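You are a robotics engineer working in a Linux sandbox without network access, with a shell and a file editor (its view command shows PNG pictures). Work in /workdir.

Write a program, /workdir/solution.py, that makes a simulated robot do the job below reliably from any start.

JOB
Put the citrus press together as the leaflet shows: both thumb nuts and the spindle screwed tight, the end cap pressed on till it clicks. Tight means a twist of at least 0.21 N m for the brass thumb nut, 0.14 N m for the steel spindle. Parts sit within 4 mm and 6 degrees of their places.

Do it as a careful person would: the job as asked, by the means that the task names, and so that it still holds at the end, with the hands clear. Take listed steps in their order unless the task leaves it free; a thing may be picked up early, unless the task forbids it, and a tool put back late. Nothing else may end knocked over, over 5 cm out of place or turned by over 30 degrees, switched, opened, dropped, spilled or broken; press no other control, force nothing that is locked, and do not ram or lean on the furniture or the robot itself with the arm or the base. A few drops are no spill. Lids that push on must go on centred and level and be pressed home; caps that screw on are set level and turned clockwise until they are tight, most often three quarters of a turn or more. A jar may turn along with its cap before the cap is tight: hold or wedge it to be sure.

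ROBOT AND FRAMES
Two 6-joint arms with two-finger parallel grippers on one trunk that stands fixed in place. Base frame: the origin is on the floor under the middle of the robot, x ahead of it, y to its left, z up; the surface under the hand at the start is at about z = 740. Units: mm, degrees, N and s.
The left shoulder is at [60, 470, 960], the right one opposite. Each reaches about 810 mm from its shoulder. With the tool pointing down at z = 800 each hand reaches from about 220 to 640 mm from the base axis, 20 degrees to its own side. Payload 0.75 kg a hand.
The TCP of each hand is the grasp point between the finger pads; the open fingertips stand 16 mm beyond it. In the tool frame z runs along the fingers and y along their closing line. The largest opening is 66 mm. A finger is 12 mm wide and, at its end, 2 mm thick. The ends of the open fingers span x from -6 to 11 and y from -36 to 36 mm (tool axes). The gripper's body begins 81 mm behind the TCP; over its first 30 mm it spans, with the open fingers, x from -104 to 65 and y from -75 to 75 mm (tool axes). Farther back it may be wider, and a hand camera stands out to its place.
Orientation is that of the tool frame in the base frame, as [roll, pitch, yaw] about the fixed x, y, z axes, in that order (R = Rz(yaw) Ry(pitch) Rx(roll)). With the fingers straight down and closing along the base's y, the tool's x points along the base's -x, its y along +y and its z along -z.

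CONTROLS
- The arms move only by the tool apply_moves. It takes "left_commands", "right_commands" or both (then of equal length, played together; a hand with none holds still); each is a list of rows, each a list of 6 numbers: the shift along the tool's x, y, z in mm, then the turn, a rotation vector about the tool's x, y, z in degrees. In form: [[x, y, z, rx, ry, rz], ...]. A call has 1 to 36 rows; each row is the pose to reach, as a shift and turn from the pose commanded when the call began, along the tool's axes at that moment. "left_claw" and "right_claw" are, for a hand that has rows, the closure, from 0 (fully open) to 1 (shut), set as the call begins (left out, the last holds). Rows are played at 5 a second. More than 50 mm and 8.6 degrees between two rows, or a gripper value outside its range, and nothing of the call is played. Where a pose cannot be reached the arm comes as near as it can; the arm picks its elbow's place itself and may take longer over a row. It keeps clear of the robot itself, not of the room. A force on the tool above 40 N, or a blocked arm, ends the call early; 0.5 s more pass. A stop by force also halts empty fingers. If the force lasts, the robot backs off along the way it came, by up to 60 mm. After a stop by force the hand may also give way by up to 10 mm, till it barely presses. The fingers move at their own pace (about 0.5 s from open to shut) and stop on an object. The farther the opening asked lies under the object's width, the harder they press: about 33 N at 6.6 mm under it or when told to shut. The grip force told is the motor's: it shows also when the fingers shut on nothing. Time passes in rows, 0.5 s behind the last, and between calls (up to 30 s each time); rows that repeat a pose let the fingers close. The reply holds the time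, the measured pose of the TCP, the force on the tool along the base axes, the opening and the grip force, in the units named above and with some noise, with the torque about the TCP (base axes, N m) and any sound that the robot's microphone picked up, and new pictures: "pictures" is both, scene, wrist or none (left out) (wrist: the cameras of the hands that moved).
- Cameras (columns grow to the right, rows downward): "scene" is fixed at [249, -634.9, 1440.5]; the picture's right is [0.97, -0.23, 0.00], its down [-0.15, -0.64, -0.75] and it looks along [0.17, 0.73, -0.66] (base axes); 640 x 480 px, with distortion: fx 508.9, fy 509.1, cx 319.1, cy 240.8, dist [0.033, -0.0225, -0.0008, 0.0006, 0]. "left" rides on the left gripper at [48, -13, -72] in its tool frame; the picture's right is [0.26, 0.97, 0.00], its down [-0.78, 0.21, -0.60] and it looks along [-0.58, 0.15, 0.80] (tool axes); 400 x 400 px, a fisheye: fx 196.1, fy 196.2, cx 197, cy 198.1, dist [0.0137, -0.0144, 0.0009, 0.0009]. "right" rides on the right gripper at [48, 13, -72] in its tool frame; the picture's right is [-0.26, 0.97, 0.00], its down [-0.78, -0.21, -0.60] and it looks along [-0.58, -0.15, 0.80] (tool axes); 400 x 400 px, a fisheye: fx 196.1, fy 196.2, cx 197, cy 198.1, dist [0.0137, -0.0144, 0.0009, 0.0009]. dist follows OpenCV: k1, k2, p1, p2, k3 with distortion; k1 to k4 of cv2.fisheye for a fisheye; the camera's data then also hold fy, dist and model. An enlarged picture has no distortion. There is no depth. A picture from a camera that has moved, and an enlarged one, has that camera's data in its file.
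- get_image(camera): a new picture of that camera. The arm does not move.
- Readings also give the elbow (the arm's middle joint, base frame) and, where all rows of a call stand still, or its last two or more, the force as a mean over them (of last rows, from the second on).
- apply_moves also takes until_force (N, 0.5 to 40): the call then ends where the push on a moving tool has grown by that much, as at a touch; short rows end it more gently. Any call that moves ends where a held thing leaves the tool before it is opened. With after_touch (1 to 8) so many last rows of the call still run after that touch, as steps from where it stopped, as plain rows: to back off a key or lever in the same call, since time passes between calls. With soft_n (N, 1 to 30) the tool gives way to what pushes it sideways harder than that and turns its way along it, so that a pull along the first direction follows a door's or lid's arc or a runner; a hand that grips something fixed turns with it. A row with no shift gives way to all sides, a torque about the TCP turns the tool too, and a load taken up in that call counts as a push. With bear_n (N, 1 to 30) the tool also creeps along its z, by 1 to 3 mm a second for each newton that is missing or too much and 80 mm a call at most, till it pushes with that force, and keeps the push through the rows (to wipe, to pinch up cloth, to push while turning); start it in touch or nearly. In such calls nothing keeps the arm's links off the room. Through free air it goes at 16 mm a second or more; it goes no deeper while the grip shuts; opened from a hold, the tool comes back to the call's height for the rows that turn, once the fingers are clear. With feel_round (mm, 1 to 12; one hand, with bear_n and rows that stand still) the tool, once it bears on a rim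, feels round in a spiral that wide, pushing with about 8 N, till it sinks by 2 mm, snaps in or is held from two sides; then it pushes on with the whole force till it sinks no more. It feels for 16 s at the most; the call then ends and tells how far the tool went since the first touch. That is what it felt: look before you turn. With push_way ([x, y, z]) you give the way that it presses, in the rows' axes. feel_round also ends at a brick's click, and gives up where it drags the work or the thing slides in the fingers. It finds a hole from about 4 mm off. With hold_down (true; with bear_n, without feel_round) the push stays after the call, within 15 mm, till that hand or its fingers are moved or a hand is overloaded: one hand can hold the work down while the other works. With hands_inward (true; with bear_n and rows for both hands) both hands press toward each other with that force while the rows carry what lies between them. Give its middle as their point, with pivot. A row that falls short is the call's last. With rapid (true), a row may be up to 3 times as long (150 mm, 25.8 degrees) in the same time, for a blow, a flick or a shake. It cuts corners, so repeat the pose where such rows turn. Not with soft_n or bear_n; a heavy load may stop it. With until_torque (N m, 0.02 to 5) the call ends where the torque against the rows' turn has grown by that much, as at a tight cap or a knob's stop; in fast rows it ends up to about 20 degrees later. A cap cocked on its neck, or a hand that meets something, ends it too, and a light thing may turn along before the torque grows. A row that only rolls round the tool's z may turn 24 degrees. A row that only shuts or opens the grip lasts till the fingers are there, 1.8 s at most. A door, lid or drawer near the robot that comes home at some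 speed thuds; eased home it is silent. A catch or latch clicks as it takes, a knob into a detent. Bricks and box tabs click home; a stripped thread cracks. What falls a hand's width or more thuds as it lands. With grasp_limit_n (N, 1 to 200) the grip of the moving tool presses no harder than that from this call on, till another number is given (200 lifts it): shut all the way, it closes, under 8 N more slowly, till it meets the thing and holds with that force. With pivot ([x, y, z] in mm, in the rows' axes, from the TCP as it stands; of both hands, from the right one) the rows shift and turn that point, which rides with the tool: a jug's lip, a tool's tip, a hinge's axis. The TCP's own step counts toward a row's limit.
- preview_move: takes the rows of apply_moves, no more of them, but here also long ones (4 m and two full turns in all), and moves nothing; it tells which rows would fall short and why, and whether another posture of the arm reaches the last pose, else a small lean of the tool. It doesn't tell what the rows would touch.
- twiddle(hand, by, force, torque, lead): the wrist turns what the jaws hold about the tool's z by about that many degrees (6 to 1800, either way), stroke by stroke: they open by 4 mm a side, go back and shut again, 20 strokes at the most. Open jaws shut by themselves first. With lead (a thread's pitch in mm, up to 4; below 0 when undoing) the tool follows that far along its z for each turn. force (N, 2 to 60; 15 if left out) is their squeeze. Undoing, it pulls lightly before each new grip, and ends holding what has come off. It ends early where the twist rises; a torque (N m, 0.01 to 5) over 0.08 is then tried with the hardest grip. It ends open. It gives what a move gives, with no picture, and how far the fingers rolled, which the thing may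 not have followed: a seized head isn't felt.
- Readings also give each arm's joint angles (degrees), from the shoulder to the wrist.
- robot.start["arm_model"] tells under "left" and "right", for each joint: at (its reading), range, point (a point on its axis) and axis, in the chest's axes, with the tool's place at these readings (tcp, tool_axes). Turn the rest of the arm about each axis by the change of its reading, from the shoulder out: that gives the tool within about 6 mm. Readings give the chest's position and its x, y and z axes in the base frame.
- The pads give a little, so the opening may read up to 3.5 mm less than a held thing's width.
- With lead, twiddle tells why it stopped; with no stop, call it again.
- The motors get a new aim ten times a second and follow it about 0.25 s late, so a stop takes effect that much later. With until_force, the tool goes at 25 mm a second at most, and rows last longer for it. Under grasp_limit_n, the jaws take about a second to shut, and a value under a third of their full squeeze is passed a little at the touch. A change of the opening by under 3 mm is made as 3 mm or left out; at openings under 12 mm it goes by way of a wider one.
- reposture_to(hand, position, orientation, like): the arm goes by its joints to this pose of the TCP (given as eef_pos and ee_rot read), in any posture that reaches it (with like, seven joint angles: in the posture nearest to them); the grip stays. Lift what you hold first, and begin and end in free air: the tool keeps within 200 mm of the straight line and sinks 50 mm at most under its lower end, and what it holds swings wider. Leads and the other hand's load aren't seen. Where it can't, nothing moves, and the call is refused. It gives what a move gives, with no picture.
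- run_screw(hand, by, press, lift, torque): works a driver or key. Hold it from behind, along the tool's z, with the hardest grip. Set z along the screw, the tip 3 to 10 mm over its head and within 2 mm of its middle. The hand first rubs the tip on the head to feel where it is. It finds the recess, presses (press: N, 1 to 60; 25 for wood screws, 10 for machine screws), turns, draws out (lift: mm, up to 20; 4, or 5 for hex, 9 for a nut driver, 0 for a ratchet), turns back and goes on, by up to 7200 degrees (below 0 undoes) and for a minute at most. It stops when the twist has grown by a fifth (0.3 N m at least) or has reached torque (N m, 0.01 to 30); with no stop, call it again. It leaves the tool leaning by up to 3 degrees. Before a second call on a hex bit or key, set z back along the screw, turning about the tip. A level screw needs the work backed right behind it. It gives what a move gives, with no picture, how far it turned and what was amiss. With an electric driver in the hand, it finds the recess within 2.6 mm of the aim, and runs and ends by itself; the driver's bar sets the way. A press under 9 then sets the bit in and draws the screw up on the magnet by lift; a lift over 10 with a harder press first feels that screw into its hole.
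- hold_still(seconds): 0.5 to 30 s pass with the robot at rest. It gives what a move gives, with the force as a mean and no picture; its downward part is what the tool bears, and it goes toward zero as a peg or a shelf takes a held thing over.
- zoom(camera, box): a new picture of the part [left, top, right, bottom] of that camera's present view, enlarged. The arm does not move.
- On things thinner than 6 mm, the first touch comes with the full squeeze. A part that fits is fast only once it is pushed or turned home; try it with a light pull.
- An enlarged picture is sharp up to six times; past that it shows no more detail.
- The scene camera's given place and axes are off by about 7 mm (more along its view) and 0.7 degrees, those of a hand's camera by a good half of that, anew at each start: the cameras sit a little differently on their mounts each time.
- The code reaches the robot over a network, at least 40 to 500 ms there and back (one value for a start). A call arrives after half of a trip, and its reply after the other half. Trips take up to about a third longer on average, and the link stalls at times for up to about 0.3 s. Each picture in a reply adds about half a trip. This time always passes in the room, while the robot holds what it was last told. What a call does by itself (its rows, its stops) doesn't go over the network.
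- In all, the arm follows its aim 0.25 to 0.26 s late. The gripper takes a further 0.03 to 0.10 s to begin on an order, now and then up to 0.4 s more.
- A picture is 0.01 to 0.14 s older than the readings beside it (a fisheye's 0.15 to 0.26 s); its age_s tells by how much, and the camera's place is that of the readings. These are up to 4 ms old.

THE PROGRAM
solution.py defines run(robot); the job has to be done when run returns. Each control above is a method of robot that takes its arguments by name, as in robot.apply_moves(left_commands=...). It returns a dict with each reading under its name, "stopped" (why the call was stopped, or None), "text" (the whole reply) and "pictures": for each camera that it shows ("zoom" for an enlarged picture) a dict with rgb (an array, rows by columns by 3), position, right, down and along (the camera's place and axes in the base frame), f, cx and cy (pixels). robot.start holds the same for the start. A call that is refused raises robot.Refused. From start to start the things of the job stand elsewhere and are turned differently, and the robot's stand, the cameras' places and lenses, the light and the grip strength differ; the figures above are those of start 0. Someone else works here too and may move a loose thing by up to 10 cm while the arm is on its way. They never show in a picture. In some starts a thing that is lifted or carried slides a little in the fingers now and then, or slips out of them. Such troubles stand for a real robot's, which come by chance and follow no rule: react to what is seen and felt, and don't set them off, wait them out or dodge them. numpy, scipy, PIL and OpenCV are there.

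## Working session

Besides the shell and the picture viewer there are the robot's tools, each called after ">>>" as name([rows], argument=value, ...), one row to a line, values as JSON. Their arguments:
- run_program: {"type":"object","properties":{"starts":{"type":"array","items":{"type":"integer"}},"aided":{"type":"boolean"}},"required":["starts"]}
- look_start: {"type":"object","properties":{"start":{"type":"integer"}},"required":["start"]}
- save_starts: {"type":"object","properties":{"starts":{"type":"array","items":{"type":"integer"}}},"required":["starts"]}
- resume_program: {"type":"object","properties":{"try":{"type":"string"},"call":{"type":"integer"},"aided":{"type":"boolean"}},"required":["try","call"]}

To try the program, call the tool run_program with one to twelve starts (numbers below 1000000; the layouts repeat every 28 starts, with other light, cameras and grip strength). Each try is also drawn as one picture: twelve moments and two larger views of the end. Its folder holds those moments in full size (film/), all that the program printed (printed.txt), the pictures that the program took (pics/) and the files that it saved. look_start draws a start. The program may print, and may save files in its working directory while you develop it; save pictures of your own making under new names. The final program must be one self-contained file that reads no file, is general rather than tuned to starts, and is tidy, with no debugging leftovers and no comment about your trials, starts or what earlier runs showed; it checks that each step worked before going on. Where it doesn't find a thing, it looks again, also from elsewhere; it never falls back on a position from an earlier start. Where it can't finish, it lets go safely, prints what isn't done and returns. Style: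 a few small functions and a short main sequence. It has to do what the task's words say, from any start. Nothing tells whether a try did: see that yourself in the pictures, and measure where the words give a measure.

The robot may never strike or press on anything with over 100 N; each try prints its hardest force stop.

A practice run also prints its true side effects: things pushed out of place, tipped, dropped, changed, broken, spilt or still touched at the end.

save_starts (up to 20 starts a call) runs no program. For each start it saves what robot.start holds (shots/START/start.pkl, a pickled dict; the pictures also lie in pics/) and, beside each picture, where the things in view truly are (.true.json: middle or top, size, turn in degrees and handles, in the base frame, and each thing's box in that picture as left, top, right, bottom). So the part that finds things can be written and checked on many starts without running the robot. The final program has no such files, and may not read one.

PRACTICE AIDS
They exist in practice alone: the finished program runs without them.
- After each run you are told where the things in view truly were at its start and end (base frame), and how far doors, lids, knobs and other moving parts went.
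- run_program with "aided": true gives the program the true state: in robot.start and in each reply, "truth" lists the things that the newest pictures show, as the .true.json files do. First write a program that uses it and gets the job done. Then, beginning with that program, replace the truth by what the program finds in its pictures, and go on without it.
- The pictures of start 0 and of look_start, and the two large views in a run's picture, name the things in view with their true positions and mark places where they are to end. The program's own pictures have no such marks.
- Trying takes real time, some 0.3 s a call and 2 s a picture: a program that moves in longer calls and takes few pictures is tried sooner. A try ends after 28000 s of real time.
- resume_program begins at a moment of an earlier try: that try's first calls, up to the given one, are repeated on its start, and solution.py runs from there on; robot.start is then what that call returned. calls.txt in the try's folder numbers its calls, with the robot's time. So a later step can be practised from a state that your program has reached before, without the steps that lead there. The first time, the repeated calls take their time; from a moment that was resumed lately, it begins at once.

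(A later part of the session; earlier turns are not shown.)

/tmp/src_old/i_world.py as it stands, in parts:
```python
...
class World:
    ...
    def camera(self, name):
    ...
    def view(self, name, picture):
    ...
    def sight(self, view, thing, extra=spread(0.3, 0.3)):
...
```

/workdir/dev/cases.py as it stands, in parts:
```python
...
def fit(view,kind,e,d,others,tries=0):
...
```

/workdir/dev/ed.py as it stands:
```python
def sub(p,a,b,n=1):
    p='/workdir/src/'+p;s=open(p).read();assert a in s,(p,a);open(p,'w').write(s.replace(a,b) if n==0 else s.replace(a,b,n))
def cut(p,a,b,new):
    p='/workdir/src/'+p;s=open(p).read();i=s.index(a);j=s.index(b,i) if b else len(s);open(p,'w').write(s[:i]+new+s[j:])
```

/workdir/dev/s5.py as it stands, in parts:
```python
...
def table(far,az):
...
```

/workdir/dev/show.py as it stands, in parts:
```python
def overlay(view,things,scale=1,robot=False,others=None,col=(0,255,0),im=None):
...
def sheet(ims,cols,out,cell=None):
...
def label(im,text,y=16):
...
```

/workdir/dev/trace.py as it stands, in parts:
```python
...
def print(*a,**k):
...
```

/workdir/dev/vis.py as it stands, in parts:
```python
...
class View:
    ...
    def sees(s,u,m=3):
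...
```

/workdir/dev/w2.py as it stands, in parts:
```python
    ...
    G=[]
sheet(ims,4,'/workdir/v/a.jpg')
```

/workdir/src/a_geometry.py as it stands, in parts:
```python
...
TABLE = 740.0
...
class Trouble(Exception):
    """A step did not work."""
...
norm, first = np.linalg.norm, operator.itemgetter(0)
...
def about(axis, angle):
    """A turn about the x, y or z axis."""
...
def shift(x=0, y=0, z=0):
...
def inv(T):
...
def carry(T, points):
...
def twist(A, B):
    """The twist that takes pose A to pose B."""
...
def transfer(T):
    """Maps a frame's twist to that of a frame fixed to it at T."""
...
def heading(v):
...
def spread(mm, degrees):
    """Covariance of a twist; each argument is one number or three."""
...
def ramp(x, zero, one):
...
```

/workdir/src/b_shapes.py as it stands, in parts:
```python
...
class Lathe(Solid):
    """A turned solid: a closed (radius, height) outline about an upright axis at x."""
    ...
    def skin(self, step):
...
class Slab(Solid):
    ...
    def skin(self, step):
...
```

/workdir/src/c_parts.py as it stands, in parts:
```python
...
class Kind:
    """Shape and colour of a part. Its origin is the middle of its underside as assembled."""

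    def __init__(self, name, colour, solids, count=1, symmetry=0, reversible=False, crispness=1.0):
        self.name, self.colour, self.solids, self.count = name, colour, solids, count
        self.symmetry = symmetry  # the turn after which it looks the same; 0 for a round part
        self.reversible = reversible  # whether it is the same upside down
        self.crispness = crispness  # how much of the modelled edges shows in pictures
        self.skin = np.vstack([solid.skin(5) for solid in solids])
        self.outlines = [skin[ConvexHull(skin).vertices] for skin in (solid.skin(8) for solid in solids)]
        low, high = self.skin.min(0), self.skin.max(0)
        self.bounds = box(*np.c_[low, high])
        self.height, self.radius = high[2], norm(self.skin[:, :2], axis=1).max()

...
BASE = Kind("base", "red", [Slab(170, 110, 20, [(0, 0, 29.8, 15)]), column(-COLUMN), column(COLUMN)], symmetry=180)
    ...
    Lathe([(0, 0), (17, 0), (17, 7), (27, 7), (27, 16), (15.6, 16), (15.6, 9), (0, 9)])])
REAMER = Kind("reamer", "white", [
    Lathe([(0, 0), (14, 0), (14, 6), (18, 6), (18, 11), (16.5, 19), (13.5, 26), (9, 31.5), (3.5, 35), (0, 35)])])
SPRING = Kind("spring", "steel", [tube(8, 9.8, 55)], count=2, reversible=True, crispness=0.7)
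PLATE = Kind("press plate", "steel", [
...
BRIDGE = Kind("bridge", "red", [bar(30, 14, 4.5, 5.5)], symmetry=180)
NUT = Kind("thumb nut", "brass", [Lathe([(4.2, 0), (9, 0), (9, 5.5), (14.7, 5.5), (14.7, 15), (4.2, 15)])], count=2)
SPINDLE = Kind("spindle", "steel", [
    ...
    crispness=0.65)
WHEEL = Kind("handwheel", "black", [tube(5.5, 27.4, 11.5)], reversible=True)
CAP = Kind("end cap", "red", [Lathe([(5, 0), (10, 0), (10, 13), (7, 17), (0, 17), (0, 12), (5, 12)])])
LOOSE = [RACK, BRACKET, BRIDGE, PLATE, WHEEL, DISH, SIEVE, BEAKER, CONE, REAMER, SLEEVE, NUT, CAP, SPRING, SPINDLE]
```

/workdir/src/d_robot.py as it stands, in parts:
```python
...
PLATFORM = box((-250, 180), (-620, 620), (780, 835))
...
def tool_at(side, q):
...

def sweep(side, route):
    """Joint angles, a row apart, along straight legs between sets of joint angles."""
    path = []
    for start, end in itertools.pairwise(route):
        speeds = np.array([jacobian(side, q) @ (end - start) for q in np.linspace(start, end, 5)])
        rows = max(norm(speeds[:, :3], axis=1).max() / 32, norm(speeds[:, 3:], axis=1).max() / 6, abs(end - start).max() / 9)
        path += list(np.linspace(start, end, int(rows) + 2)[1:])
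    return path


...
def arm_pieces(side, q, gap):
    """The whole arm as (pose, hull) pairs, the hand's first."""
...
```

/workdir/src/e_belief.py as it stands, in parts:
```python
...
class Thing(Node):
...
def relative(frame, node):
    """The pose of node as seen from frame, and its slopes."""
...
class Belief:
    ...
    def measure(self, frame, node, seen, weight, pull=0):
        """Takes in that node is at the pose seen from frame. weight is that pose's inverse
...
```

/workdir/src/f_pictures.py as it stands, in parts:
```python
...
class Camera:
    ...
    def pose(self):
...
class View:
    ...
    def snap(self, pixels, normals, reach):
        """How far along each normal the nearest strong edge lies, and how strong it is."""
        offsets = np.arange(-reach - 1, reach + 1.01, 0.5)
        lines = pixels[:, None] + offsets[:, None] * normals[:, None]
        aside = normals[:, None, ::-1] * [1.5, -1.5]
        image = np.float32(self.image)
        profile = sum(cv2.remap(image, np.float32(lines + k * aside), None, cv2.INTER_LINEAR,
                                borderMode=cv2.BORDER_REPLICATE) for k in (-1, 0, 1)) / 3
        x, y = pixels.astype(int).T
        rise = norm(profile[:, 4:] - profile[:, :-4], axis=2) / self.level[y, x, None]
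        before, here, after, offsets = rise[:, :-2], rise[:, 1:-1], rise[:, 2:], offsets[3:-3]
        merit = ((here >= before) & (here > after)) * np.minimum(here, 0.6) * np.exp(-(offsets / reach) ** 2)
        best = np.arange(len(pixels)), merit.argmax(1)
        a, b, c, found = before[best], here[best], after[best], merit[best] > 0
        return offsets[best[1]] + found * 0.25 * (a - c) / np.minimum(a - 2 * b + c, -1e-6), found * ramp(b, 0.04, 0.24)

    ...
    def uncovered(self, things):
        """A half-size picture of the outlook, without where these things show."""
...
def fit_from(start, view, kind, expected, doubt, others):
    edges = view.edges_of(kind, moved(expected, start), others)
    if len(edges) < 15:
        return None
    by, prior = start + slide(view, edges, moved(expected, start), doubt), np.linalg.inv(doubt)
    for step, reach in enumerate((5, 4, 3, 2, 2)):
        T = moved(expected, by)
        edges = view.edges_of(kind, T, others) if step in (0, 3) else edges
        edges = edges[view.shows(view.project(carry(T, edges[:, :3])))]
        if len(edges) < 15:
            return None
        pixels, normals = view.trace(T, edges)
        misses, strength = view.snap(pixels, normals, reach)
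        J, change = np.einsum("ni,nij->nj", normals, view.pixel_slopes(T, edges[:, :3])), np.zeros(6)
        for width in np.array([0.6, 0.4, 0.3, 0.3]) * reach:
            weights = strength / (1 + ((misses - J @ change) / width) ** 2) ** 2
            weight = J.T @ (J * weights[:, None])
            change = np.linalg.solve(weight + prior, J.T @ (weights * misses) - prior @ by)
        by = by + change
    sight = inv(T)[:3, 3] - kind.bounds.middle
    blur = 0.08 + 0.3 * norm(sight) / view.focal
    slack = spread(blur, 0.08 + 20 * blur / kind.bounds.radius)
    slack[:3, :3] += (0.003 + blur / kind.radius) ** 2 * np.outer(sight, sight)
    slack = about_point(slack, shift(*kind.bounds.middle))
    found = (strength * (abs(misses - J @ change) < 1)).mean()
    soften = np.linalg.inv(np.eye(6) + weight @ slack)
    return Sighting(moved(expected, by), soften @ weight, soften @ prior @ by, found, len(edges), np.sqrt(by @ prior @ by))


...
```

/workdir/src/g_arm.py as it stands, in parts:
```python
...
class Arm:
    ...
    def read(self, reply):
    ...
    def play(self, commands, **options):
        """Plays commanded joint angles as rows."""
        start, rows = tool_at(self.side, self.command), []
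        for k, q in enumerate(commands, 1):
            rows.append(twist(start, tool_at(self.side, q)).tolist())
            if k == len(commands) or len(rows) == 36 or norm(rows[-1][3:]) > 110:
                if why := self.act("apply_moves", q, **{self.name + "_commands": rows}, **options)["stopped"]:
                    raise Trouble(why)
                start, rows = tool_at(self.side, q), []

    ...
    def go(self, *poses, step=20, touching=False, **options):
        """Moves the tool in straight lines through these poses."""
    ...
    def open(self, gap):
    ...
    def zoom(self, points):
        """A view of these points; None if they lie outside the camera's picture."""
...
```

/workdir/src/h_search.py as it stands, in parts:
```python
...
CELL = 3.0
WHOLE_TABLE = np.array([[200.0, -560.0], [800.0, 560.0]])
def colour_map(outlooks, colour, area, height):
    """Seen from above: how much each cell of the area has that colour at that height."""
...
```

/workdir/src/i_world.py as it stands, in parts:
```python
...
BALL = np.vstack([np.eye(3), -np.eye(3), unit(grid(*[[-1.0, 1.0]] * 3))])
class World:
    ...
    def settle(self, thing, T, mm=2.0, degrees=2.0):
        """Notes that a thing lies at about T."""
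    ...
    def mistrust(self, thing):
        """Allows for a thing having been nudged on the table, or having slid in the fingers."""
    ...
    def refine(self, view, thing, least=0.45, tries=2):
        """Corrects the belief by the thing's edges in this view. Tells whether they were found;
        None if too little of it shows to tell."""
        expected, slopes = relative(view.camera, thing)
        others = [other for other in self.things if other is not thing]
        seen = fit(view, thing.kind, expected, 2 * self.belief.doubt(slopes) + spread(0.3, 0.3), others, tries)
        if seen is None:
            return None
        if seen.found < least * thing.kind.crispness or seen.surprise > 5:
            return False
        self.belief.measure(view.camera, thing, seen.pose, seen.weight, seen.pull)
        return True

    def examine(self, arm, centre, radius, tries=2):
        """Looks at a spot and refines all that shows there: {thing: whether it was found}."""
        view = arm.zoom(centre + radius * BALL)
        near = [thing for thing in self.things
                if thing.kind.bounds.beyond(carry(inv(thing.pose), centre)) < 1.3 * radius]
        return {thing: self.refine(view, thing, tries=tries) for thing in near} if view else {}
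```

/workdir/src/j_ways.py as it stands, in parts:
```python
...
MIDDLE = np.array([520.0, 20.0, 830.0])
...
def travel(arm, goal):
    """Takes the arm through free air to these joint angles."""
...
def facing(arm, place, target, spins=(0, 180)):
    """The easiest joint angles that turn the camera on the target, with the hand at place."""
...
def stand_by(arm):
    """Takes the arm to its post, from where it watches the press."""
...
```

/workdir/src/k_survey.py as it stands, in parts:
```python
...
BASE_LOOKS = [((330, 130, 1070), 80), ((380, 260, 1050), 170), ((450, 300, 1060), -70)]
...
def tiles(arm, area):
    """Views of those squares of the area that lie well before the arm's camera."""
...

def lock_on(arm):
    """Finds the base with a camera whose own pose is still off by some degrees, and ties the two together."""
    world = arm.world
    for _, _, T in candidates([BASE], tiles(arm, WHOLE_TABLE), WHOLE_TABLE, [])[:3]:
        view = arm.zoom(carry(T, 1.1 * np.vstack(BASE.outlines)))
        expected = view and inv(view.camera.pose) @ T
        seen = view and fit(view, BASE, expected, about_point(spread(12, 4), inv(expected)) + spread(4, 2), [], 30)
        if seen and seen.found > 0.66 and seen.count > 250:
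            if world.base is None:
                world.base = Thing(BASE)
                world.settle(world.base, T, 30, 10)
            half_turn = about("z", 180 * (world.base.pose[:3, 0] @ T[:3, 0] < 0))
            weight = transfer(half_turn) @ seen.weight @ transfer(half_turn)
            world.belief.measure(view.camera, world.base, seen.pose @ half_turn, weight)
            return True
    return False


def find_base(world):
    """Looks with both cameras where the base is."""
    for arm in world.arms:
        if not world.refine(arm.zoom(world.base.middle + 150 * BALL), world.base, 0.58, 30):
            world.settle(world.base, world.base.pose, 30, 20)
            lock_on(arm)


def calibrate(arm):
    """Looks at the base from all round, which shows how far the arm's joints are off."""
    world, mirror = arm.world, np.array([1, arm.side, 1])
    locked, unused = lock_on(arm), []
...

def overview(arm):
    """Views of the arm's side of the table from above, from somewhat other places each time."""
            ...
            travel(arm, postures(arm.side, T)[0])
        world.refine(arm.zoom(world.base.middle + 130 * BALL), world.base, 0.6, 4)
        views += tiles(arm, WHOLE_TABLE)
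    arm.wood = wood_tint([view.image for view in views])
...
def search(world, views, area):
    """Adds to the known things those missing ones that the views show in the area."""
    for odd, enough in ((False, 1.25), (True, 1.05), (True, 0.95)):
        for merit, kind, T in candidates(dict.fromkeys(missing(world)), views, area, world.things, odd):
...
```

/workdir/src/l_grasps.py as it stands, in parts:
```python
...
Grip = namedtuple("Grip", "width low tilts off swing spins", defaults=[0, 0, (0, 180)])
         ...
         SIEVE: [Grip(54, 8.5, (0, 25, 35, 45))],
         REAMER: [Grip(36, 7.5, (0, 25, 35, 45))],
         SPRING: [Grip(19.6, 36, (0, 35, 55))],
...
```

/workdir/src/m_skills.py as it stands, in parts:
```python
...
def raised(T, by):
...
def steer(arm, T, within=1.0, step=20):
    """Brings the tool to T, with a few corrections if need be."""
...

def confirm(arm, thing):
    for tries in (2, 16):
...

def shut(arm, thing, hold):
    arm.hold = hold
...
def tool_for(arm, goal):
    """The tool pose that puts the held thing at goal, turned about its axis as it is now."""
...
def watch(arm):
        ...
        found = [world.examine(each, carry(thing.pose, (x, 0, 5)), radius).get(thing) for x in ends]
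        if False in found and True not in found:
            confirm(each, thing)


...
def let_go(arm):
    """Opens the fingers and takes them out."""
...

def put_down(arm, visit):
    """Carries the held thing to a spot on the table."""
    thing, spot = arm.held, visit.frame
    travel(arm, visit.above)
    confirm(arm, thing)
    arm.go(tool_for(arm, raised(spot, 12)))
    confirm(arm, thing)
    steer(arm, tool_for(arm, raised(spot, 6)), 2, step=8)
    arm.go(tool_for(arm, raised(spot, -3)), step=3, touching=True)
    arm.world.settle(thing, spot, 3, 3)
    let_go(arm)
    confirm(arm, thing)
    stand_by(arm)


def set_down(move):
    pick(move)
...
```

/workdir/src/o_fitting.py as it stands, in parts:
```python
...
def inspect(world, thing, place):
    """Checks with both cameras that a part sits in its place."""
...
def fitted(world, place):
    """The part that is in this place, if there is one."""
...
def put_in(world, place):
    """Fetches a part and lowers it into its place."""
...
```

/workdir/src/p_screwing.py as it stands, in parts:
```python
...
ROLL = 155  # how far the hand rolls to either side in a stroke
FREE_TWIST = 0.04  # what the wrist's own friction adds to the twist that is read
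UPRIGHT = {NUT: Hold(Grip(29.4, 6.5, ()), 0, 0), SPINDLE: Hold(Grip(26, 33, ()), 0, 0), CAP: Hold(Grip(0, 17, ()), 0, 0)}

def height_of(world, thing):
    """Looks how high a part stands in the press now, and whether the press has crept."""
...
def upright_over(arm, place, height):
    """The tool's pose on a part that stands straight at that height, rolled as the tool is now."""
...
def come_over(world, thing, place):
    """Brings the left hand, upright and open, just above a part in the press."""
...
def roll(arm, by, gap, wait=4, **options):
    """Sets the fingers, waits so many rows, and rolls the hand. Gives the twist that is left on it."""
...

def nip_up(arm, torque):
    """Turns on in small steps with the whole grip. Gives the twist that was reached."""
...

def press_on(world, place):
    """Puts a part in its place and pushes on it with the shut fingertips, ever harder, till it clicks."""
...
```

```bash
cd /workdir && (python3 dev/cases.py 031_start0 > /tmp/c0.txt 2>&1 &) ; cat > dev/cs.py <<'E'
exec(open('/workdir/dev/lib.py').read())
import types
KN={k.name:k for k in LOOSE+[BASE]}
class FV(View):
    def __init__(s,c):
        rgb=cv2.imread(c['file'])[...,::-1];s.camera=types.SimpleNamespace(pose=c['cam']);s.focal=c['f'];s.centre=c['c'];s.size=np.array(rgb.shape[1::-1]);s.c=c
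        s.image=cv2.GaussianBlur(np.uint8(rgb),(0,0),.8);s.level=np.float16(cv2.GaussianBlur(s.image.mean(2),(0,0),2.5)+30)
    def robot_pieces(s): return [p for a in s.c['arms'] for p in arm_pieces(*a)]+[(np.eye(4),PLATFORM)]
def others(c): return [types.SimpleNamespace(kind=KN[k],pose=T) for k,T in c['others']]
def load(): return [c for f in sorted(glob.glob('/tmp/cases_*.pkl')) for c in pickle.load(open(f,'rb'))]
def show(c,kind,T,text=''):
    v=FV(c);t=types.SimpleNamespace(kind=kind,pose=c['cam']@T);return label(overlay(v,[t],others=others(c)),text)
if __name__=='__main__':
    C=load();rng=np.random.default_rng(0)
    for name,kind in KN.items():
        if len(sys.argv)>1 and name.split()[-1] not in sys.argv: continue
        cs=[c for c in C if c['kind']==name and c['main'] and c['seen'][4]>40];cs=cs[::1+len(cs)//50]
        pos,neg=[],[]
        for c in cs:
            v=FV(c);s=fit(v,kind,c['e'],c['d'],others(c),c['tries'])
            if s: pos.append(s.found)
            a=rng.uniform(0,7);e=inv(c['cam'])@shift(*(kind.radius*.8+8)*np.array([np.cos(a),np.sin(a)]))@c['cam']@c['e']
            s=fit(v,kind,e,c['d']+spread(4,3),others(c),8)
            if s and s.count>40 and s.surprise<5 and norm(twist(s.pose,c['seen'][0])[:3])>6: neg.append(s.found)
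        if pos: print('%-12s n=%d'%(name,len(pos)),'pos',np.percentile(pos,[0,5,20,50,90]),'neg',len(neg),np.percentile(neg or [0],[50,80,95,100]),flush=True)
E
python3 dev/cs.py
```

```text
rack         n=2 pos [0.53 0.54 0.58 0.66 0.77] neg 0 [0. 0. 0. 0.]
bracket      n=46 pos [0.61 0.7  0.73 0.79 0.89] neg 37 [0.31 0.48 0.64 0.73]
bridge       n=38 pos [0.71 0.76 0.81 0.86 0.9 ] neg 30 [0.47 0.58 0.69 0.76]
press plate  n=48 pos [0.33 0.36 0.42 0.58 0.75] neg 40 [0.27 0.36 0.4  0.58]
handwheel    n=35 pos [0.27 0.29 0.33 0.51 0.58] neg 34 [0.25 0.37 0.51 0.66]
drip dish    n=33 pos [0.62 0.66 0.72 0.82 0.89] neg 26 [0.1  0.21 0.31 0.35]
pip sieve    n=34 pos [0.65 0.69 0.73 0.79 0.86] neg 28 [0.26 0.42 0.61 0.77]
beaker       n=45 pos [0.56 0.59 0.65 0.73 0.86] neg 35 [0.2  0.33 0.51 0.57]
juice cone   n=29 pos [0.57 0.59 0.61 0.72 0.79] neg 24 [0.19 0.26 0.53 0.76]
reamer       n=29 pos [0.24 0.32 0.45 0.51 0.73] neg 14 [0.29 0.51 0.61 0.69]
sleeve       n=37 pos [0.7  0.78 0.84 0.92 0.99] neg 14 [0.85 0.9  0.98 1.  ]
thumb nut    n=35 pos [0.35 0.46 0.57 0.68 0.75] neg 23 [0.27 0.75 0.81 0.82]
end cap      n=31 pos [0.49 0.5  0.55 0.61 0.73] neg 20 [0.28 0.54 0.67 0.77]
spring       n=40 pos [0.4  0.42 0.46 0.55 0.66] neg 24 [0.56 0.62 0.65 0.71]
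spindle      n=28 pos [0.41 0.43 0.51 0.56 0.69] neg 17 [0.33 0.58 0.62 0.64]
base         n=48 pos [0.53 0.6  0.65 0.72 0.86] neg 35 [0.24 0.46 0.65 0.75]
```

```bash
cd /workdir && cat > dev/w3.py <<'E'
__name__='x';exec(open('/workdir/dev/cs.py').read())
C=load();ims=[]
for name in sys.argv[1:]:
    kind=[k for n,k in KN.items() if n.endswith(name)][0]
    cs=[c for c in C if c['kind']==kind.name and c['main'] and c['seen'][4]>100];cs=cs[::1+len(cs)//24]
    r=sorted([(fit(FV(c),kind,c['e'],c['d'],others(c),c['tries']),c) for c in cs],key=lambda x:x[0].found)
    for s,c in [r[i] for i in np.linspace(0,len(r)*.7,4).astype(int)]: ims.append(show(c,kind,s.pose,'%.2f n%d %s %s'%(s.found,s.count,c['state'],c['file'].split('start')[1].replace('/pics','')[:-9])))
sheet(ims,4,'/workdir/v/a.jpg')
E
python3 dev/w3.py wheel plate spindle cap
```

```text
(no output)
```

View /workdir/v/a.jpg

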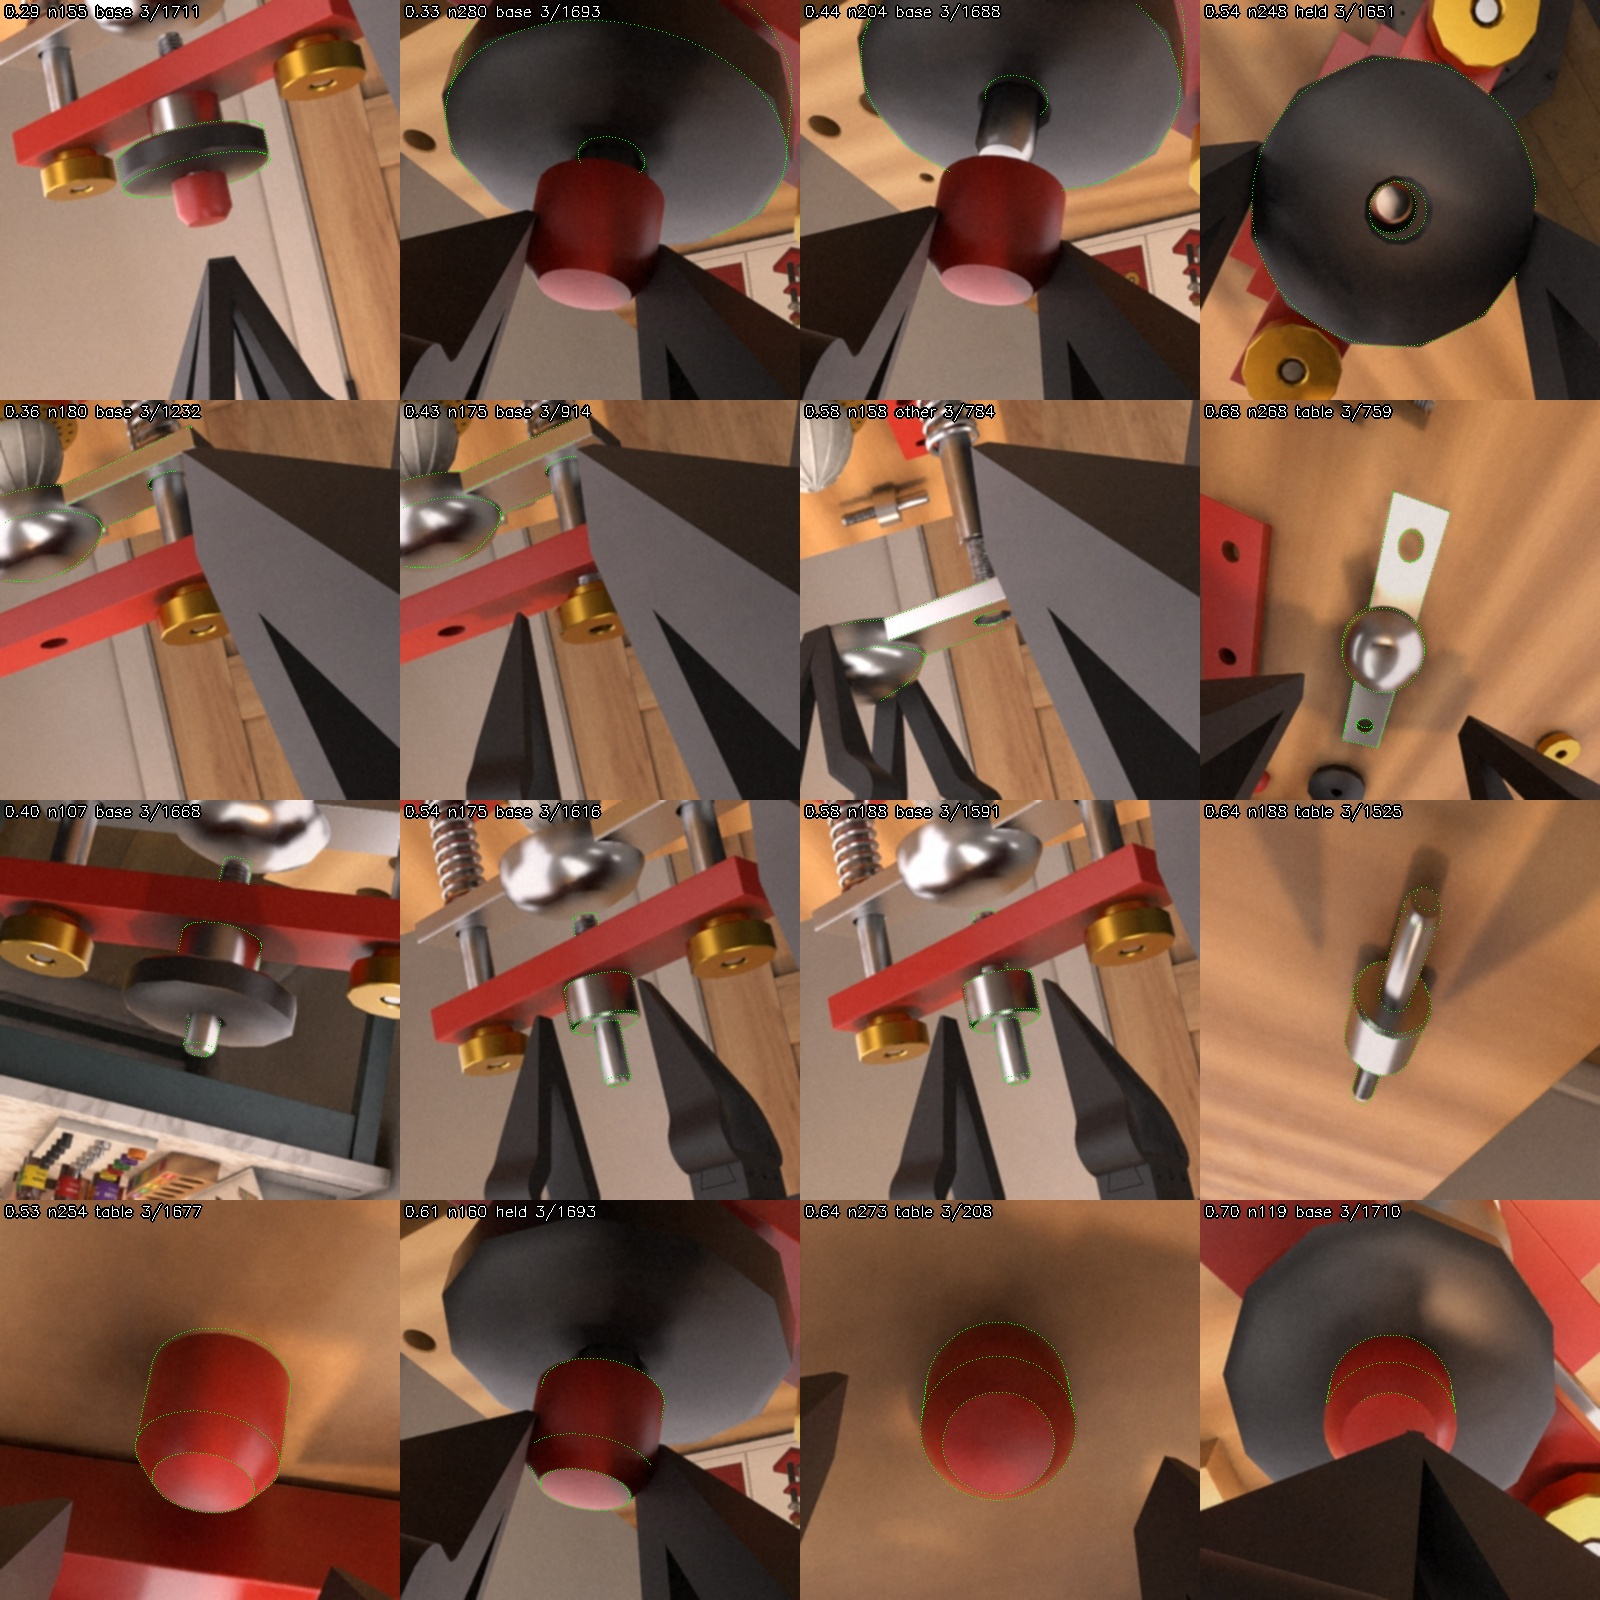

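```bash
cd /workdir && python3 - <<'E'
exec(open('dev/ed.py').read())
sub('f_pictures.py',"""    for step, reach in enumerate((5, 4, 3, 2, 2)):
""","""    grain = max(1, kind.roughness * view.focal / norm(expected[:3, 3]))
    for step, reach in enumerate(np.array([4, 3, 2, 1, 1]) + grain):
""")
sub('f_pictures.py',"np.array([0.6, 0.4, 0.3, 0.3]) * reach:","np.array([0.6, 0.4, 0.3, 0.3]) * (reach + grain - 1):")
sub('f_pictures.py',"(abs(misses - J @ change) < 1)","(abs(misses - J @ change) < grain)")
sub('c_parts.py',"crispness=1.0):","crispness=1.0, roughness=0.25):")
sub('c_parts.py',"        self.skin = np.vstack([solid.skin(5)","        self.roughness = roughness  # how far its outline strays from the model\n        self.skin = np.vstack([solid.skin(5)")
sub('c_parts.py',"11.5)], reversible=True)","11.5)], reversible=True, roughness=0.55)")
sub('c_parts.py',"(4.2, 15)])], count=2)","(4.2, 15)])], count=2, roughness=0.35)")
sub('c_parts.py',"(0, 35)])])","(0, 35)])], roughness=0.5)")
E
cat > dev/w4.py <<'E'
# refits a lathe outline
__name__='x';exec(open('/workdir/dev/cs.py').read())
C=load();K=[k for n,k in KN.items() if n.endswith(sys.argv[1])][0]
cs=[c for c in C if c['kind']==K.name and c['main'] and c['seen'][4]>90];cs=cs[::1+len(cs)//20];V=[FV(c) for c in cs]
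def make(o): return Kind(K.name,K.colour,[Lathe(o)],roughness=.3)
def score(o,poses=None):
    k=make(o);t=[]
    for i,(c,v) in enumerate(zip(cs,V)):
        d=c['d'] if c['state'] in('table','base') else c['d']+spread(.7,2)
        s=fit_from(np.zeros(6),v,k,c['e'],d,others(c));t.append(s.found-.015*s.surprise if s else 0)
    return np.mean(t)
o=np.array(eval(sys.argv[2]),float);groups=eval(sys.argv[3]);best=score(o);print(len(cs),best)
for step in(.8,.4,.4):
    for g in groups:
        for sg in(1,-1):
            while 1:
                p=o.copy()
                for i,j in g:p[i,j]+=sg*step
                s=score(p)
                if s<=best+.001:break
                o,best=p,s
    print(best,o.round(1).tolist(),flush=True)
k=make(o);sheet([show(c,k,fit(v,k,c['e'],c['d'],others(c),2).pose,c['state']) for c,v in list(zip(cs,V))[::2][:8]],4,'/workdir/v/a.jpg')
E
timeout 560 python3 dev/w4.py reamer "[(0,0),(14,0),(14,6),(18.8,6),(18.8,11),(17.3,19),(14.2,26),(9.5,31.7),(3.5,35.3),(0,35.3)]" "[[(1,0),(2,0)],[(2,1),(3,1)],[(3,0)],[(4,0)],[(5,0)],[(6,0)],[(7,0)],[(8,1),(9,1)]]"
```

```text
12 0.5388036007574136
0.6120881910351933 [[0.0, 0.0], [14.0, 0.0], [14.0, 7.6], [18.8, 7.6], [18.8, 11.0], [18.1, 19.0], [14.2, 26.0], [9.5, 31.7], [3.5, 35.3], [0.0, 35.3]]
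0.6289122712168478 [[0.0, 0.0], [13.6, 0.0], [13.6, 7.6], [18.8, 7.6], [18.8, 11.0], [17.7, 19.0], [14.2, 26.0], [9.9, 31.7], [3.5, 35.3], [0.0, 35.3]]
0.6289122712168478 [[0.0, 0.0], [13.6, 0.0], [13.6, 7.6], [18.8, 7.6], [18.8, 11.0], [17.7, 19.0], [14.2, 26.0], [9.9, 31.7], [3.5, 35.3], [0.0, 35.3]]
```

View /workdir/v/a.jpg

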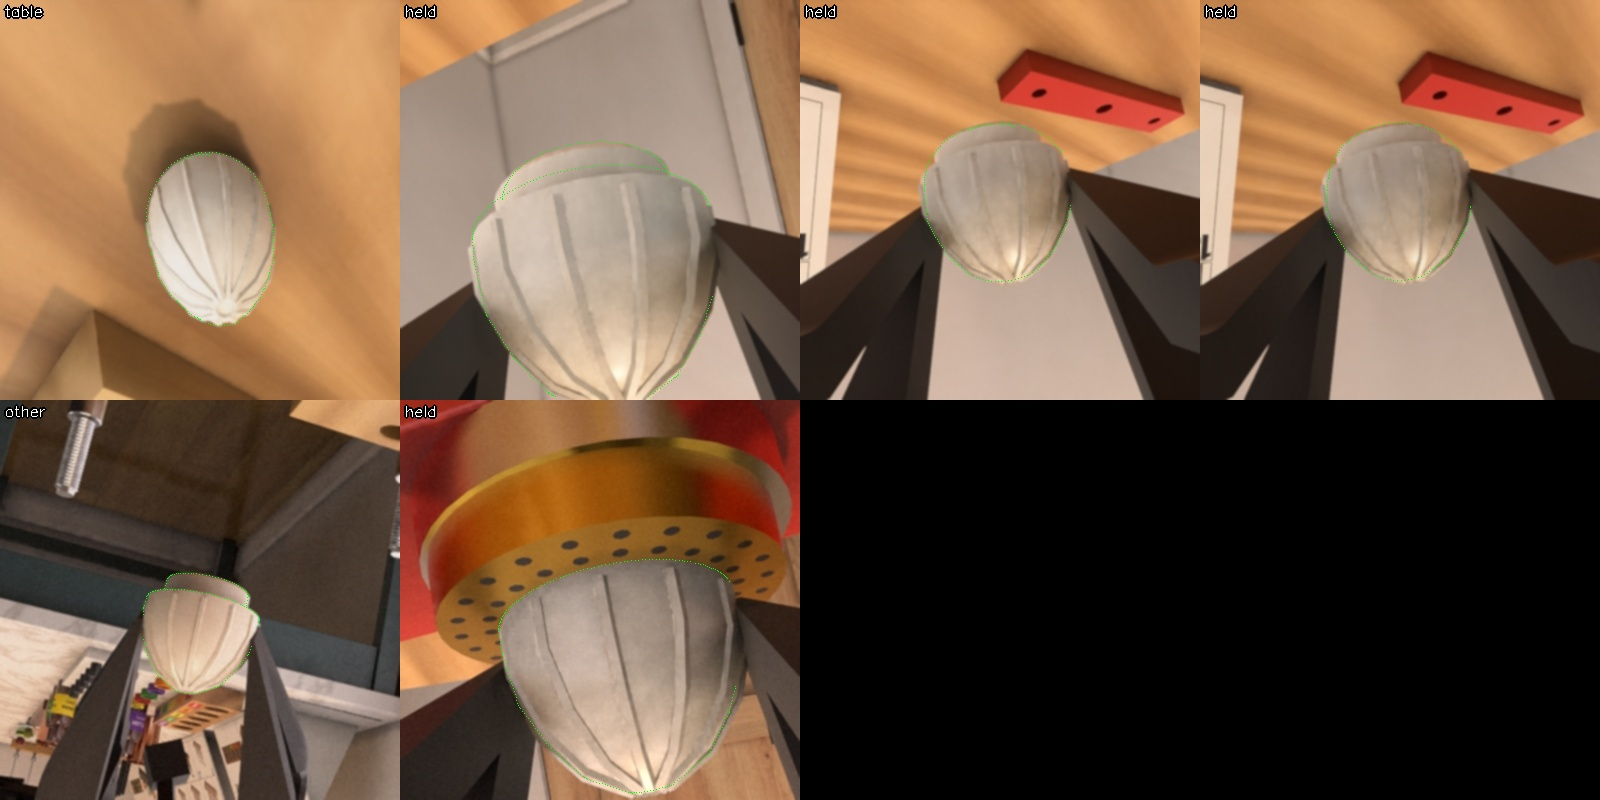

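```bash
cd /workdir && tail -n1 /tmp/c0.txt; sed -i "s/and c\['seen'\]\[4\]>90\];cs=cs\[::1+len(cs)\/\/20\]/and c['seen'][4]>70 and not ('start2' in c['file'] and c['n']>591)];cs=cs[::1+len(cs)\/\/36]/" dev/w4.py && (timeout 560 python3 dev/w4.py nut "[(4.2, 0), (9, 0), (9, 5.5), (14.7, 5.5), (14.7, 15), (4.2, 15)]" "[[(1,0),(2,0)],[(2,1),(3,1)],[(3,0),(4,0)],[(4,1),(5,1)],[(5,0)],[(0,0)]]" > /tmp/n.txt & sleep 5; timeout 550 python3 dev/w4.py reamer "[(0,0),(13.8,0),(13.8,7.4),(18.8,7.4),(18.8,11),(17.7,19),(14.2,26),(9.9,31.7),(3.5,35.3),(0,35.3)]" "[[(1,0),(2,0)],[(2,1),(3,1)],[(3,0)],[(4,0)],[(5,0)],[(6,0)],[(7,0)],[(8,1),(9,1)]]"; wait; cat /tmp/n.txt); grep -h "DONE reamer" runs/03*/dbg.txt runs/02*/dbg.txt
```

```text
15 0.7184355998252219
0.7434487198461329 [[0.0, 0.0], [13.8, 0.0], [13.8, 7.4], [18.8, 7.4], [18.8, 11.0], [18.5, 19.0], [13.4, 26.0], [9.9, 31.7], [3.5, 35.3], [0.0, 35.3]]
0.7533246834932041 [[0.0, 0.0], [13.8, 0.0], [13.8, 7.4], [18.8, 7.4], [18.8, 11.0], [18.1, 19.0], [13.8, 26.0], [9.9, 31.7], [3.5, 35.3], [0.0, 35.3]]
0.7533246834932041 [[0.0, 0.0], [13.8, 0.0], [13.8, 7.4], [18.8, 7.4], [18.8, 11.0], [18.1, 19.0], [13.8, 26.0], [9.9, 31.7], [3.5, 35.3], [0.0, 35.3]]
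35 0.70126282803828
0.7180461434205878 [[4.2, 0.0], [7.4, 0.0], [7.4, 5.5], [14.7, 5.5], [14.7, 15.0], [4.2, 15.0]]
0.7180461434205878 [[4.2, 0.0], [7.4, 0.0], [7.4, 5.5], [14.7, 5.5], [14.7, 15.0], [4.2, 15.0]]
0.7180461434205878 [[4.2, 0.0], [7.4, 0.0], [7.4, 5.5], [14.7, 5.5], [14.7, 15.0], [4.2, 15.0]]
 946.7 #643 DONE reamer offset [1.75 0.1  1.75] [ 0.11 -1.75  0.1 ]
 949.5 #612 DONE reamer offset [2.04 0.05 1.13] [ 2.01 -0.32  0.05]
 982.3 #750 DONE reamer offset [1.4  0.09 3.31] [-0.08 -1.4   0.09]
```

```bash
cd /workdir && python3 - <<'E'
exec(open('dev/ed.py').read())
cut('c_parts.py','REAMER = ','SPRING =','''REAMER = Kind("reamer", "white", [Lathe([
    (0, 0), (13.8, 0), (13.8, 7.4), (18.8, 7.4), (18.8, 11), (18, 19), (13.9, 26), (9.9, 31.7), (3.5, 35.3), (0, 35.3)])],
    roughness=0.5)
''')
sub('c_parts.py','(9, 0), (9, 5.5)','(7.7, 0), (7.7, 5.5)')
sub('q_main.py','125.5','124.7');sub('l_grasps.py','Grip(36, 7.5','Grip(36, 9')
s=open('dev/cs.py').read()
i=s.index("            a=rng.uniform");j=s.index("        if pos:")
s=s[:i]+"""            o=[x for x in C if x['kind']!=name and x['main'] and x['state']=='table'];o=o[rng.integers(len(o))]
            s=fit(FV({**c,'file':o['file']}),kind,c['e'],c['d']+spread(4,3),others(c),16)
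            if s and s.count>40 and s.surprise<5: neg.append(s.found)
"""+s[j:]
s=s.replace("C=load();rng","exec(os.environ.get('X',''));C=load();rng").replace("//50]","//40]")
open('dev/cs.py','w').write(s)
E
tail -n1 /tmp/c0.txt; python3 dev/cs.py > /tmp/a.txt & X='
import inspect
_r=ramp
def ramp(x,a,b): return _r(x,.03,.15) if (a,b)==(.04,.24) else _r(x,a,b)
' python3 dev/cs.py > /tmp/b.txt; wait; cat /tmp/a.txt /tmp/b.txt
```

```text
rack         n=2 pos [0.53 0.54 0.58 0.66 0.77] neg 2 [0.25 0.27 0.27 0.28]
bracket      n=34 pos [0.24 0.64 0.74 0.82 0.94] neg 34 [0.19 0.32 0.39 0.47]
bridge       n=38 pos [0.71 0.75 0.82 0.86 0.92] neg 38 [0.18 0.31 0.49 0.81]
press plate  n=36 pos [0.32 0.39 0.43 0.56 0.76] neg 35 [0.15 0.25 0.28 0.71]
handwheel    n=35 pos [0.38 0.38 0.45 0.61 0.82] neg 32 [0.29 0.37 0.46 0.74]
drip dish    n=33 pos [0.65 0.71 0.74 0.82 0.89] neg 33 [0.2  0.31 0.42 0.52]
pip sieve    n=34 pos [0.64 0.68 0.72 0.79 0.86] neg 34 [0.16 0.29 0.34 0.44]
beaker       n=23 pos [0.56 0.57 0.65 0.72 0.78] neg 21 [0.2  0.31 0.39 0.49]
juice cone   n=29 pos [0.57 0.59 0.61 0.72 0.79] neg 29 [0.17 0.3  0.4  0.59]
reamer       n=29 pos [0.28 0.46 0.59 0.69 0.91] neg 28 [0.36 0.49 0.58 0.66]
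sleeve       n=37 pos [0.7  0.78 0.84 0.93 0.99] neg 37 [0.34 0.51 0.8  1.  ]
thumb nut    n=35 pos [0.49 0.6  0.71 0.75 0.91] neg 30 [0.28 0.37 0.81 0.91]
end cap      n=31 pos [0.49 0.5  0.56 0.67 0.74] neg 31 [0.36 0.41 0.48 0.54]
spring       n=20 pos [0.46 0.46 0.49 0.61 0.76] neg 20 [0.37 0.43 0.48 0.59]
spindle      n=28 pos [0.43 0.51 0.54 0.59 0.69] neg 25 [0.23 0.27 0.63 0.75]
base         n=38 pos [0.55 0.61 0.64 0.71 0.86] neg 36 [0.13 0.2  0.35 0.81]
rack         n=2 pos [0.72 0.73 0.75 0.8  0.85] neg 2 [0.26 0.27 0.28 0.28]
bracket      n=34 pos [0.32 0.66 0.79 0.87 0.96] neg 33 [0.24 0.35 0.42 0.55]
bridge       n=38 pos [0.78 0.79 0.86 0.92 0.97] neg 37 [0.21 0.35 0.56 0.85]
press plate  n=36 pos [0.4  0.45 0.49 0.62 0.79] neg 35 [0.19 0.27 0.33 0.74]
handwheel    n=35 pos [0.44 0.47 0.54 0.7  0.86] neg 33 [0.33 0.46 0.58 0.75]
drip dish    n=33 pos [0.66 0.73 0.76 0.84 0.93] neg 33 [0.23 0.37 0.46 0.56]
pip sieve    n=34 pos [0.76 0.77 0.79 0.84 0.91] neg 33 [0.21 0.3  0.41 0.46]
beaker       n=23 pos [0.59 0.61 0.68 0.75 0.83] neg 22 [0.21 0.32 0.43 0.49]
juice cone   n=29 pos [0.62 0.63 0.67 0.77 0.81] neg 29 [0.2  0.32 0.47 0.63]
reamer       n=29 pos [0.37 0.66 0.73 0.8  0.92] neg 28 [0.41 0.57 0.65 0.72]
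sleeve       n=37 pos [0.71 0.79 0.87 0.94 0.99] neg 37 [0.38 0.53 0.82 1.  ]
thumb nut    n=35 pos [0.64 0.68 0.75 0.8  0.93] neg 31 [0.31 0.43 0.81 0.91]
end cap      n=31 pos [0.56 0.57 0.6  0.73 0.82] neg 31 [0.39 0.48 0.57 0.6 ]
spring       n=20 pos [0.48 0.49 0.52 0.66 0.79] neg 20 [0.38 0.47 0.52 0.62]
spindle      n=28 pos [0.44 0.54 0.61 0.65 0.76] neg 26 [0.27 0.32 0.59 0.8 ]
base         n=38 pos [0.58 0.64 0.69 0.75 0.89] neg 36 [0.16 0.23 0.35 0.4 ]
```

```bash
cd /workdir && python3 - <<'E'
exec(open('dev/ed.py').read())
sub('f_pictures.py','ramp(b, 0.04, 0.24)','ramp(b, 0.03, 0.16)')
sub('k_survey.py','((False, 1.25), (True, 1.05), (True, 0.95))','((False, 1.28), (True, 1.1), (True, 0.98))')
cut('k_survey.py','def lock_on','def overview','''def red_patches(views):
    """Rough poses for the base, or for the base turned by a quarter: those of the widest red patches."""
    red = np.uint8(colour_map({view: view.uncovered([]) for view in views}, "red", WHOLE_TABLE, 15) > 0.45)
    red = cv2.morphologyEx(cv2.morphologyEx(red, cv2.MORPH_CLOSE, np.ones((7, 7))), cv2.MORPH_OPEN, np.ones((11, 11)))
    outlines = sorted(cv2.findContours(red, cv2.RETR_EXTERNAL, cv2.CHAIN_APPROX_SIMPLE)[0], key=cv2.contourArea)
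    return [shift(*np.multiply(middle[::-1], CELL) + WHOLE_TABLE[0], TABLE) @ about("z", -turn)
            for middle, _, turn in map(cv2.minAreaRect, outlines[:-3:-1])]


def sight_base(view, T, others):
    """Fits the base near T, however far off it truly is along the line of sight."""
    for far, turn in itertools.product((1, 0.88, 1.13, 0.77), (0, 90)):
        expected, doubt = inv(view.camera.pose) @ T @ about("z", turn), spread(8, (3, 3, 6))
        expected[:3, 3] *= far
        doubt[:3, :3] += np.outer(*[0.05 * inv(expected)[:3, 3]] * 2)
        seen = fit(view, BASE, expected, doubt, others, 12)
        if seen and seen.found > 0.68 and seen.count > 250:
            return seen
    return None


def lock_on(arm):
    """Finds the base with a camera whose own pose may still be off by some degrees, and ties the two together."""
    world = arm.world
    for T in red_patches(tiles(arm, WHOLE_TABLE)):
        view = arm.zoom(carry(T, 1.15 * np.vstack(BASE.outlines)))
        if seen := view and sight_base(view, T, [thing for thing in world.things if thing.parent is world.base]):
            T = view.camera.pose @ seen.pose
            if world.base is None:
                world.base = Thing(BASE)
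                world.settle(world.base, shift(*T[:2, 3], TABLE) @ about("z", heading(T[:2, 0])), 100, 20)
            half_turn = about("z", 180 * (world.base.pose[:3, 0] @ T[:3, 0] < 0))
            weight = transfer(half_turn) @ seen.weight @ transfer(half_turn)
            world.belief.measure(view.camera, world.base, seen.pose @ half_turn, weight)
            return True
    return False


def sees_base(arm, tries):
    return arm.world.refine(arm.zoom(arm.world.base.middle + 140 * BALL), arm.world.base, 0.64, tries)


def find_base(world):
    """Looks with both cameras where the base is."""
    for arm in world.arms * 2:
        if sees_base(arm, 30):
            return sees_base(arm.other, 30)
        world.settle(world.base, world.base.pose, 10, 8)
    world.settle(world.base, world.base.pose, 60, 30)
    if not any(map(lock_on, world.arms)):
        raise Trouble("the base was not found")
    return find_base(world)


def calibrate(arm):
    """Looks at the base from all round, which shows how far the arm's joints are off."""
    world, mirror, seen = arm.world, np.array([1, arm.side, 1]), int(lock_on(arm))
    for place, spin in BASE_LOOKS + [(np.add(place, (-30, -40, 20)), spin - 40) for place, spin in BASE_LOOKS]:
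        travel(arm, facing(arm, place * mirror, world.base.middle if world.base else MIDDLE, [spin * arm.side]))
        seen += seen and sees_base(arm, 20) or lock_on(arm)
        if seen == 4:
            return
    if seen < 2:
        raise Trouble("the base was not found")


''')
sub('k_survey.py','        world.refine(arm.zoom(world.base.middle + 130 * BALL), world.base, 0.6, 4)\n','        sees_base(arm, 4)\n')
cut('k_survey.py','def find_base','def calibrate','''def find_base(world):
    """Looks with both cameras where the base is."""
    if not any([sees_base(arm, 30) for arm in world.arms]):
        world.settle(world.base, world.base.pose, 40, 20)
        if not any([lock_on(arm) or sees_base(arm, 60) for arm in world.arms]):
            raise Trouble("the base was not found")


''')
cut('i_world.py','        expected, slopes = relative(view.camera, thing)','        self.belief.measure','''        if view is None:
            return None
        expected, slopes = relative(view.camera, thing)
        others = [other for other in self.things if other is not thing]
        seen = fit(view, thing.kind, expected, 2 * self.belief.doubt(slopes) + spread(0.3, 0.3), others, tries)
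        if seen is None or seen.found < least * thing.kind.crispness or seen.surprise > 5:
            return False if seen and seen.count > 70 else None
''')
sub('i_world.py',' for thing in near} if view else {}',' for thing in near}')
# rows
sub('d_robot.py','def sweep(side, route):','def sweep(side, route, pace=1.0):')
sub('d_robot.py','int(rows) + 2','int(rows / pace) + 2')
sub('g_arm.py','''        start, rows = tool_at(self.side, self.command), []
        for k''','''        start, rows, commands = tool_at(self.side, self.command), [], sweep(self.side, [self.command] + commands, 1.25)
        for k''')
sub('g_arm.py','> 110:','> 90:')
# watching
cut('m_skills.py','def confirm','def shut','''def sees(arm, thing):
    """Looks for a thing, and if need be again, allowing for it having moved a little."""
    for tries in (2, 16):
        if arm.world.examine(arm, thing.middle, thing.kind.bounds.radius + 8 + tries, tries).get(thing):
            return True
        arm.world.mistrust(thing)
    return False


def confirm(arm, thing):
    if not sees(arm, thing):
        raise Trouble(f"the {thing.kind.name} is not where it was")


''')
sub('m_skills.py','''        if False in found and True not in found:
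            confirm(each, thing)
''','''        if False in found and True not in found and not sees(each, thing) and each is arm:
            raise Trouble(f"the {thing.kind.name} is not in the fingers as it was")
''')
cut('m_skills.py','def put_down','def set_down','''def put_down(arm, visit):
    """Carries the held thing to a spot on the table."""
    thing, spot = arm.held, visit.frame
    travel(arm, visit.above)
    sees(arm, thing)
    arm.go(tool_for(arm, raised(spot, 12)))
    sees(arm, thing)
    steer(arm, tool_for(arm, raised(spot, 6)), 2, step=8)
    arm.go(tool_for(arm, raised(spot, -3)), step=3, touching=True)
    arm.world.settle(thing, spot, 3, 3)
    let_go(arm)
    confirm(arm, thing)
    stand_by(arm)


''')
# screwing
cut('p_screwing.py','def nip_up','def press_on','''def run_down(arm, free):
    """One stroke with a light grip: fast for so many free degrees, then in steps. Tells whether the part got snug."""
    twist_left = roll(arm, np.clip(free, 2, ROLL - arm.command[5]), 0, grasp_limit_n=15)
    while arm.command[5] < ROLL - 10 and twist_left < SNUG:
        twist_left = roll(arm, 20, 0, 0)
    return twist_left >= SNUG


def nip_up(arm, torque):
    """Turns on in small steps with the whole grip. Tells whether the twist got well over that torque."""
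    twists = [roll(arm, 2, 0, 6, grasp_limit_n=200)]
    while len(twists) < 25 and max(twists) < torque + 0.11:
        twists.append(roll(arm, 2 if twists[-1] > 0.5 * torque else 4, 0, 0))
    return max(twists) > torque + 0.03


def screw_on(world, place, thread):
    """Puts a part on its thread, screws it down stroke by stroke, then tight."""
    thing = fitted(world, place) or put_in(world, place)
    arm, snug = come_over(world, thing, place), False
    for _ in range(20):
        roll(arm, -ROLL - arm.command[5], arm.hold.opening)
        left = height_of(world, thing) - thread.end
        steer(arm, upright_over(arm, place, thread.end + left), 1.2, step=8)
        if snug and left < 1.5 and nip_up(arm, thread.torque):
            let_go(arm)
            stand_by(arm)
            return inspect(world, thing, place._replace(seat=thread.end))
        snug = run_down(arm, 360 * (left - 0.5) / thread.pitch)
        thing.local = raised(thing.local, -np.clip(left, 0, thread.pitch * ROLL / 180))
    raise Trouble(f"the {thing.kind.name} does not get tight")


''')
sub('p_screwing.py','UPRIGHT = ','SNUG = 0.08  # the twist at which a light grip has done its part\nUPRIGHT = ')
E
grep -n "unused\|sees_base" src/*.py
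```

```text
src/k_survey.py:58:def sees_base(arm, tries):
src/k_survey.py:64:    if not any([sees_base(arm, 30) for arm in world.arms]):
src/k_survey.py:66:        if not any([lock_on(arm) or sees_base(arm, 60) for arm in world.arms]):
src/k_survey.py:75:        seen += seen and sees_base(arm, 20) or lock_on(arm)
src/k_survey.py:90:        sees_base(arm, 4)
```

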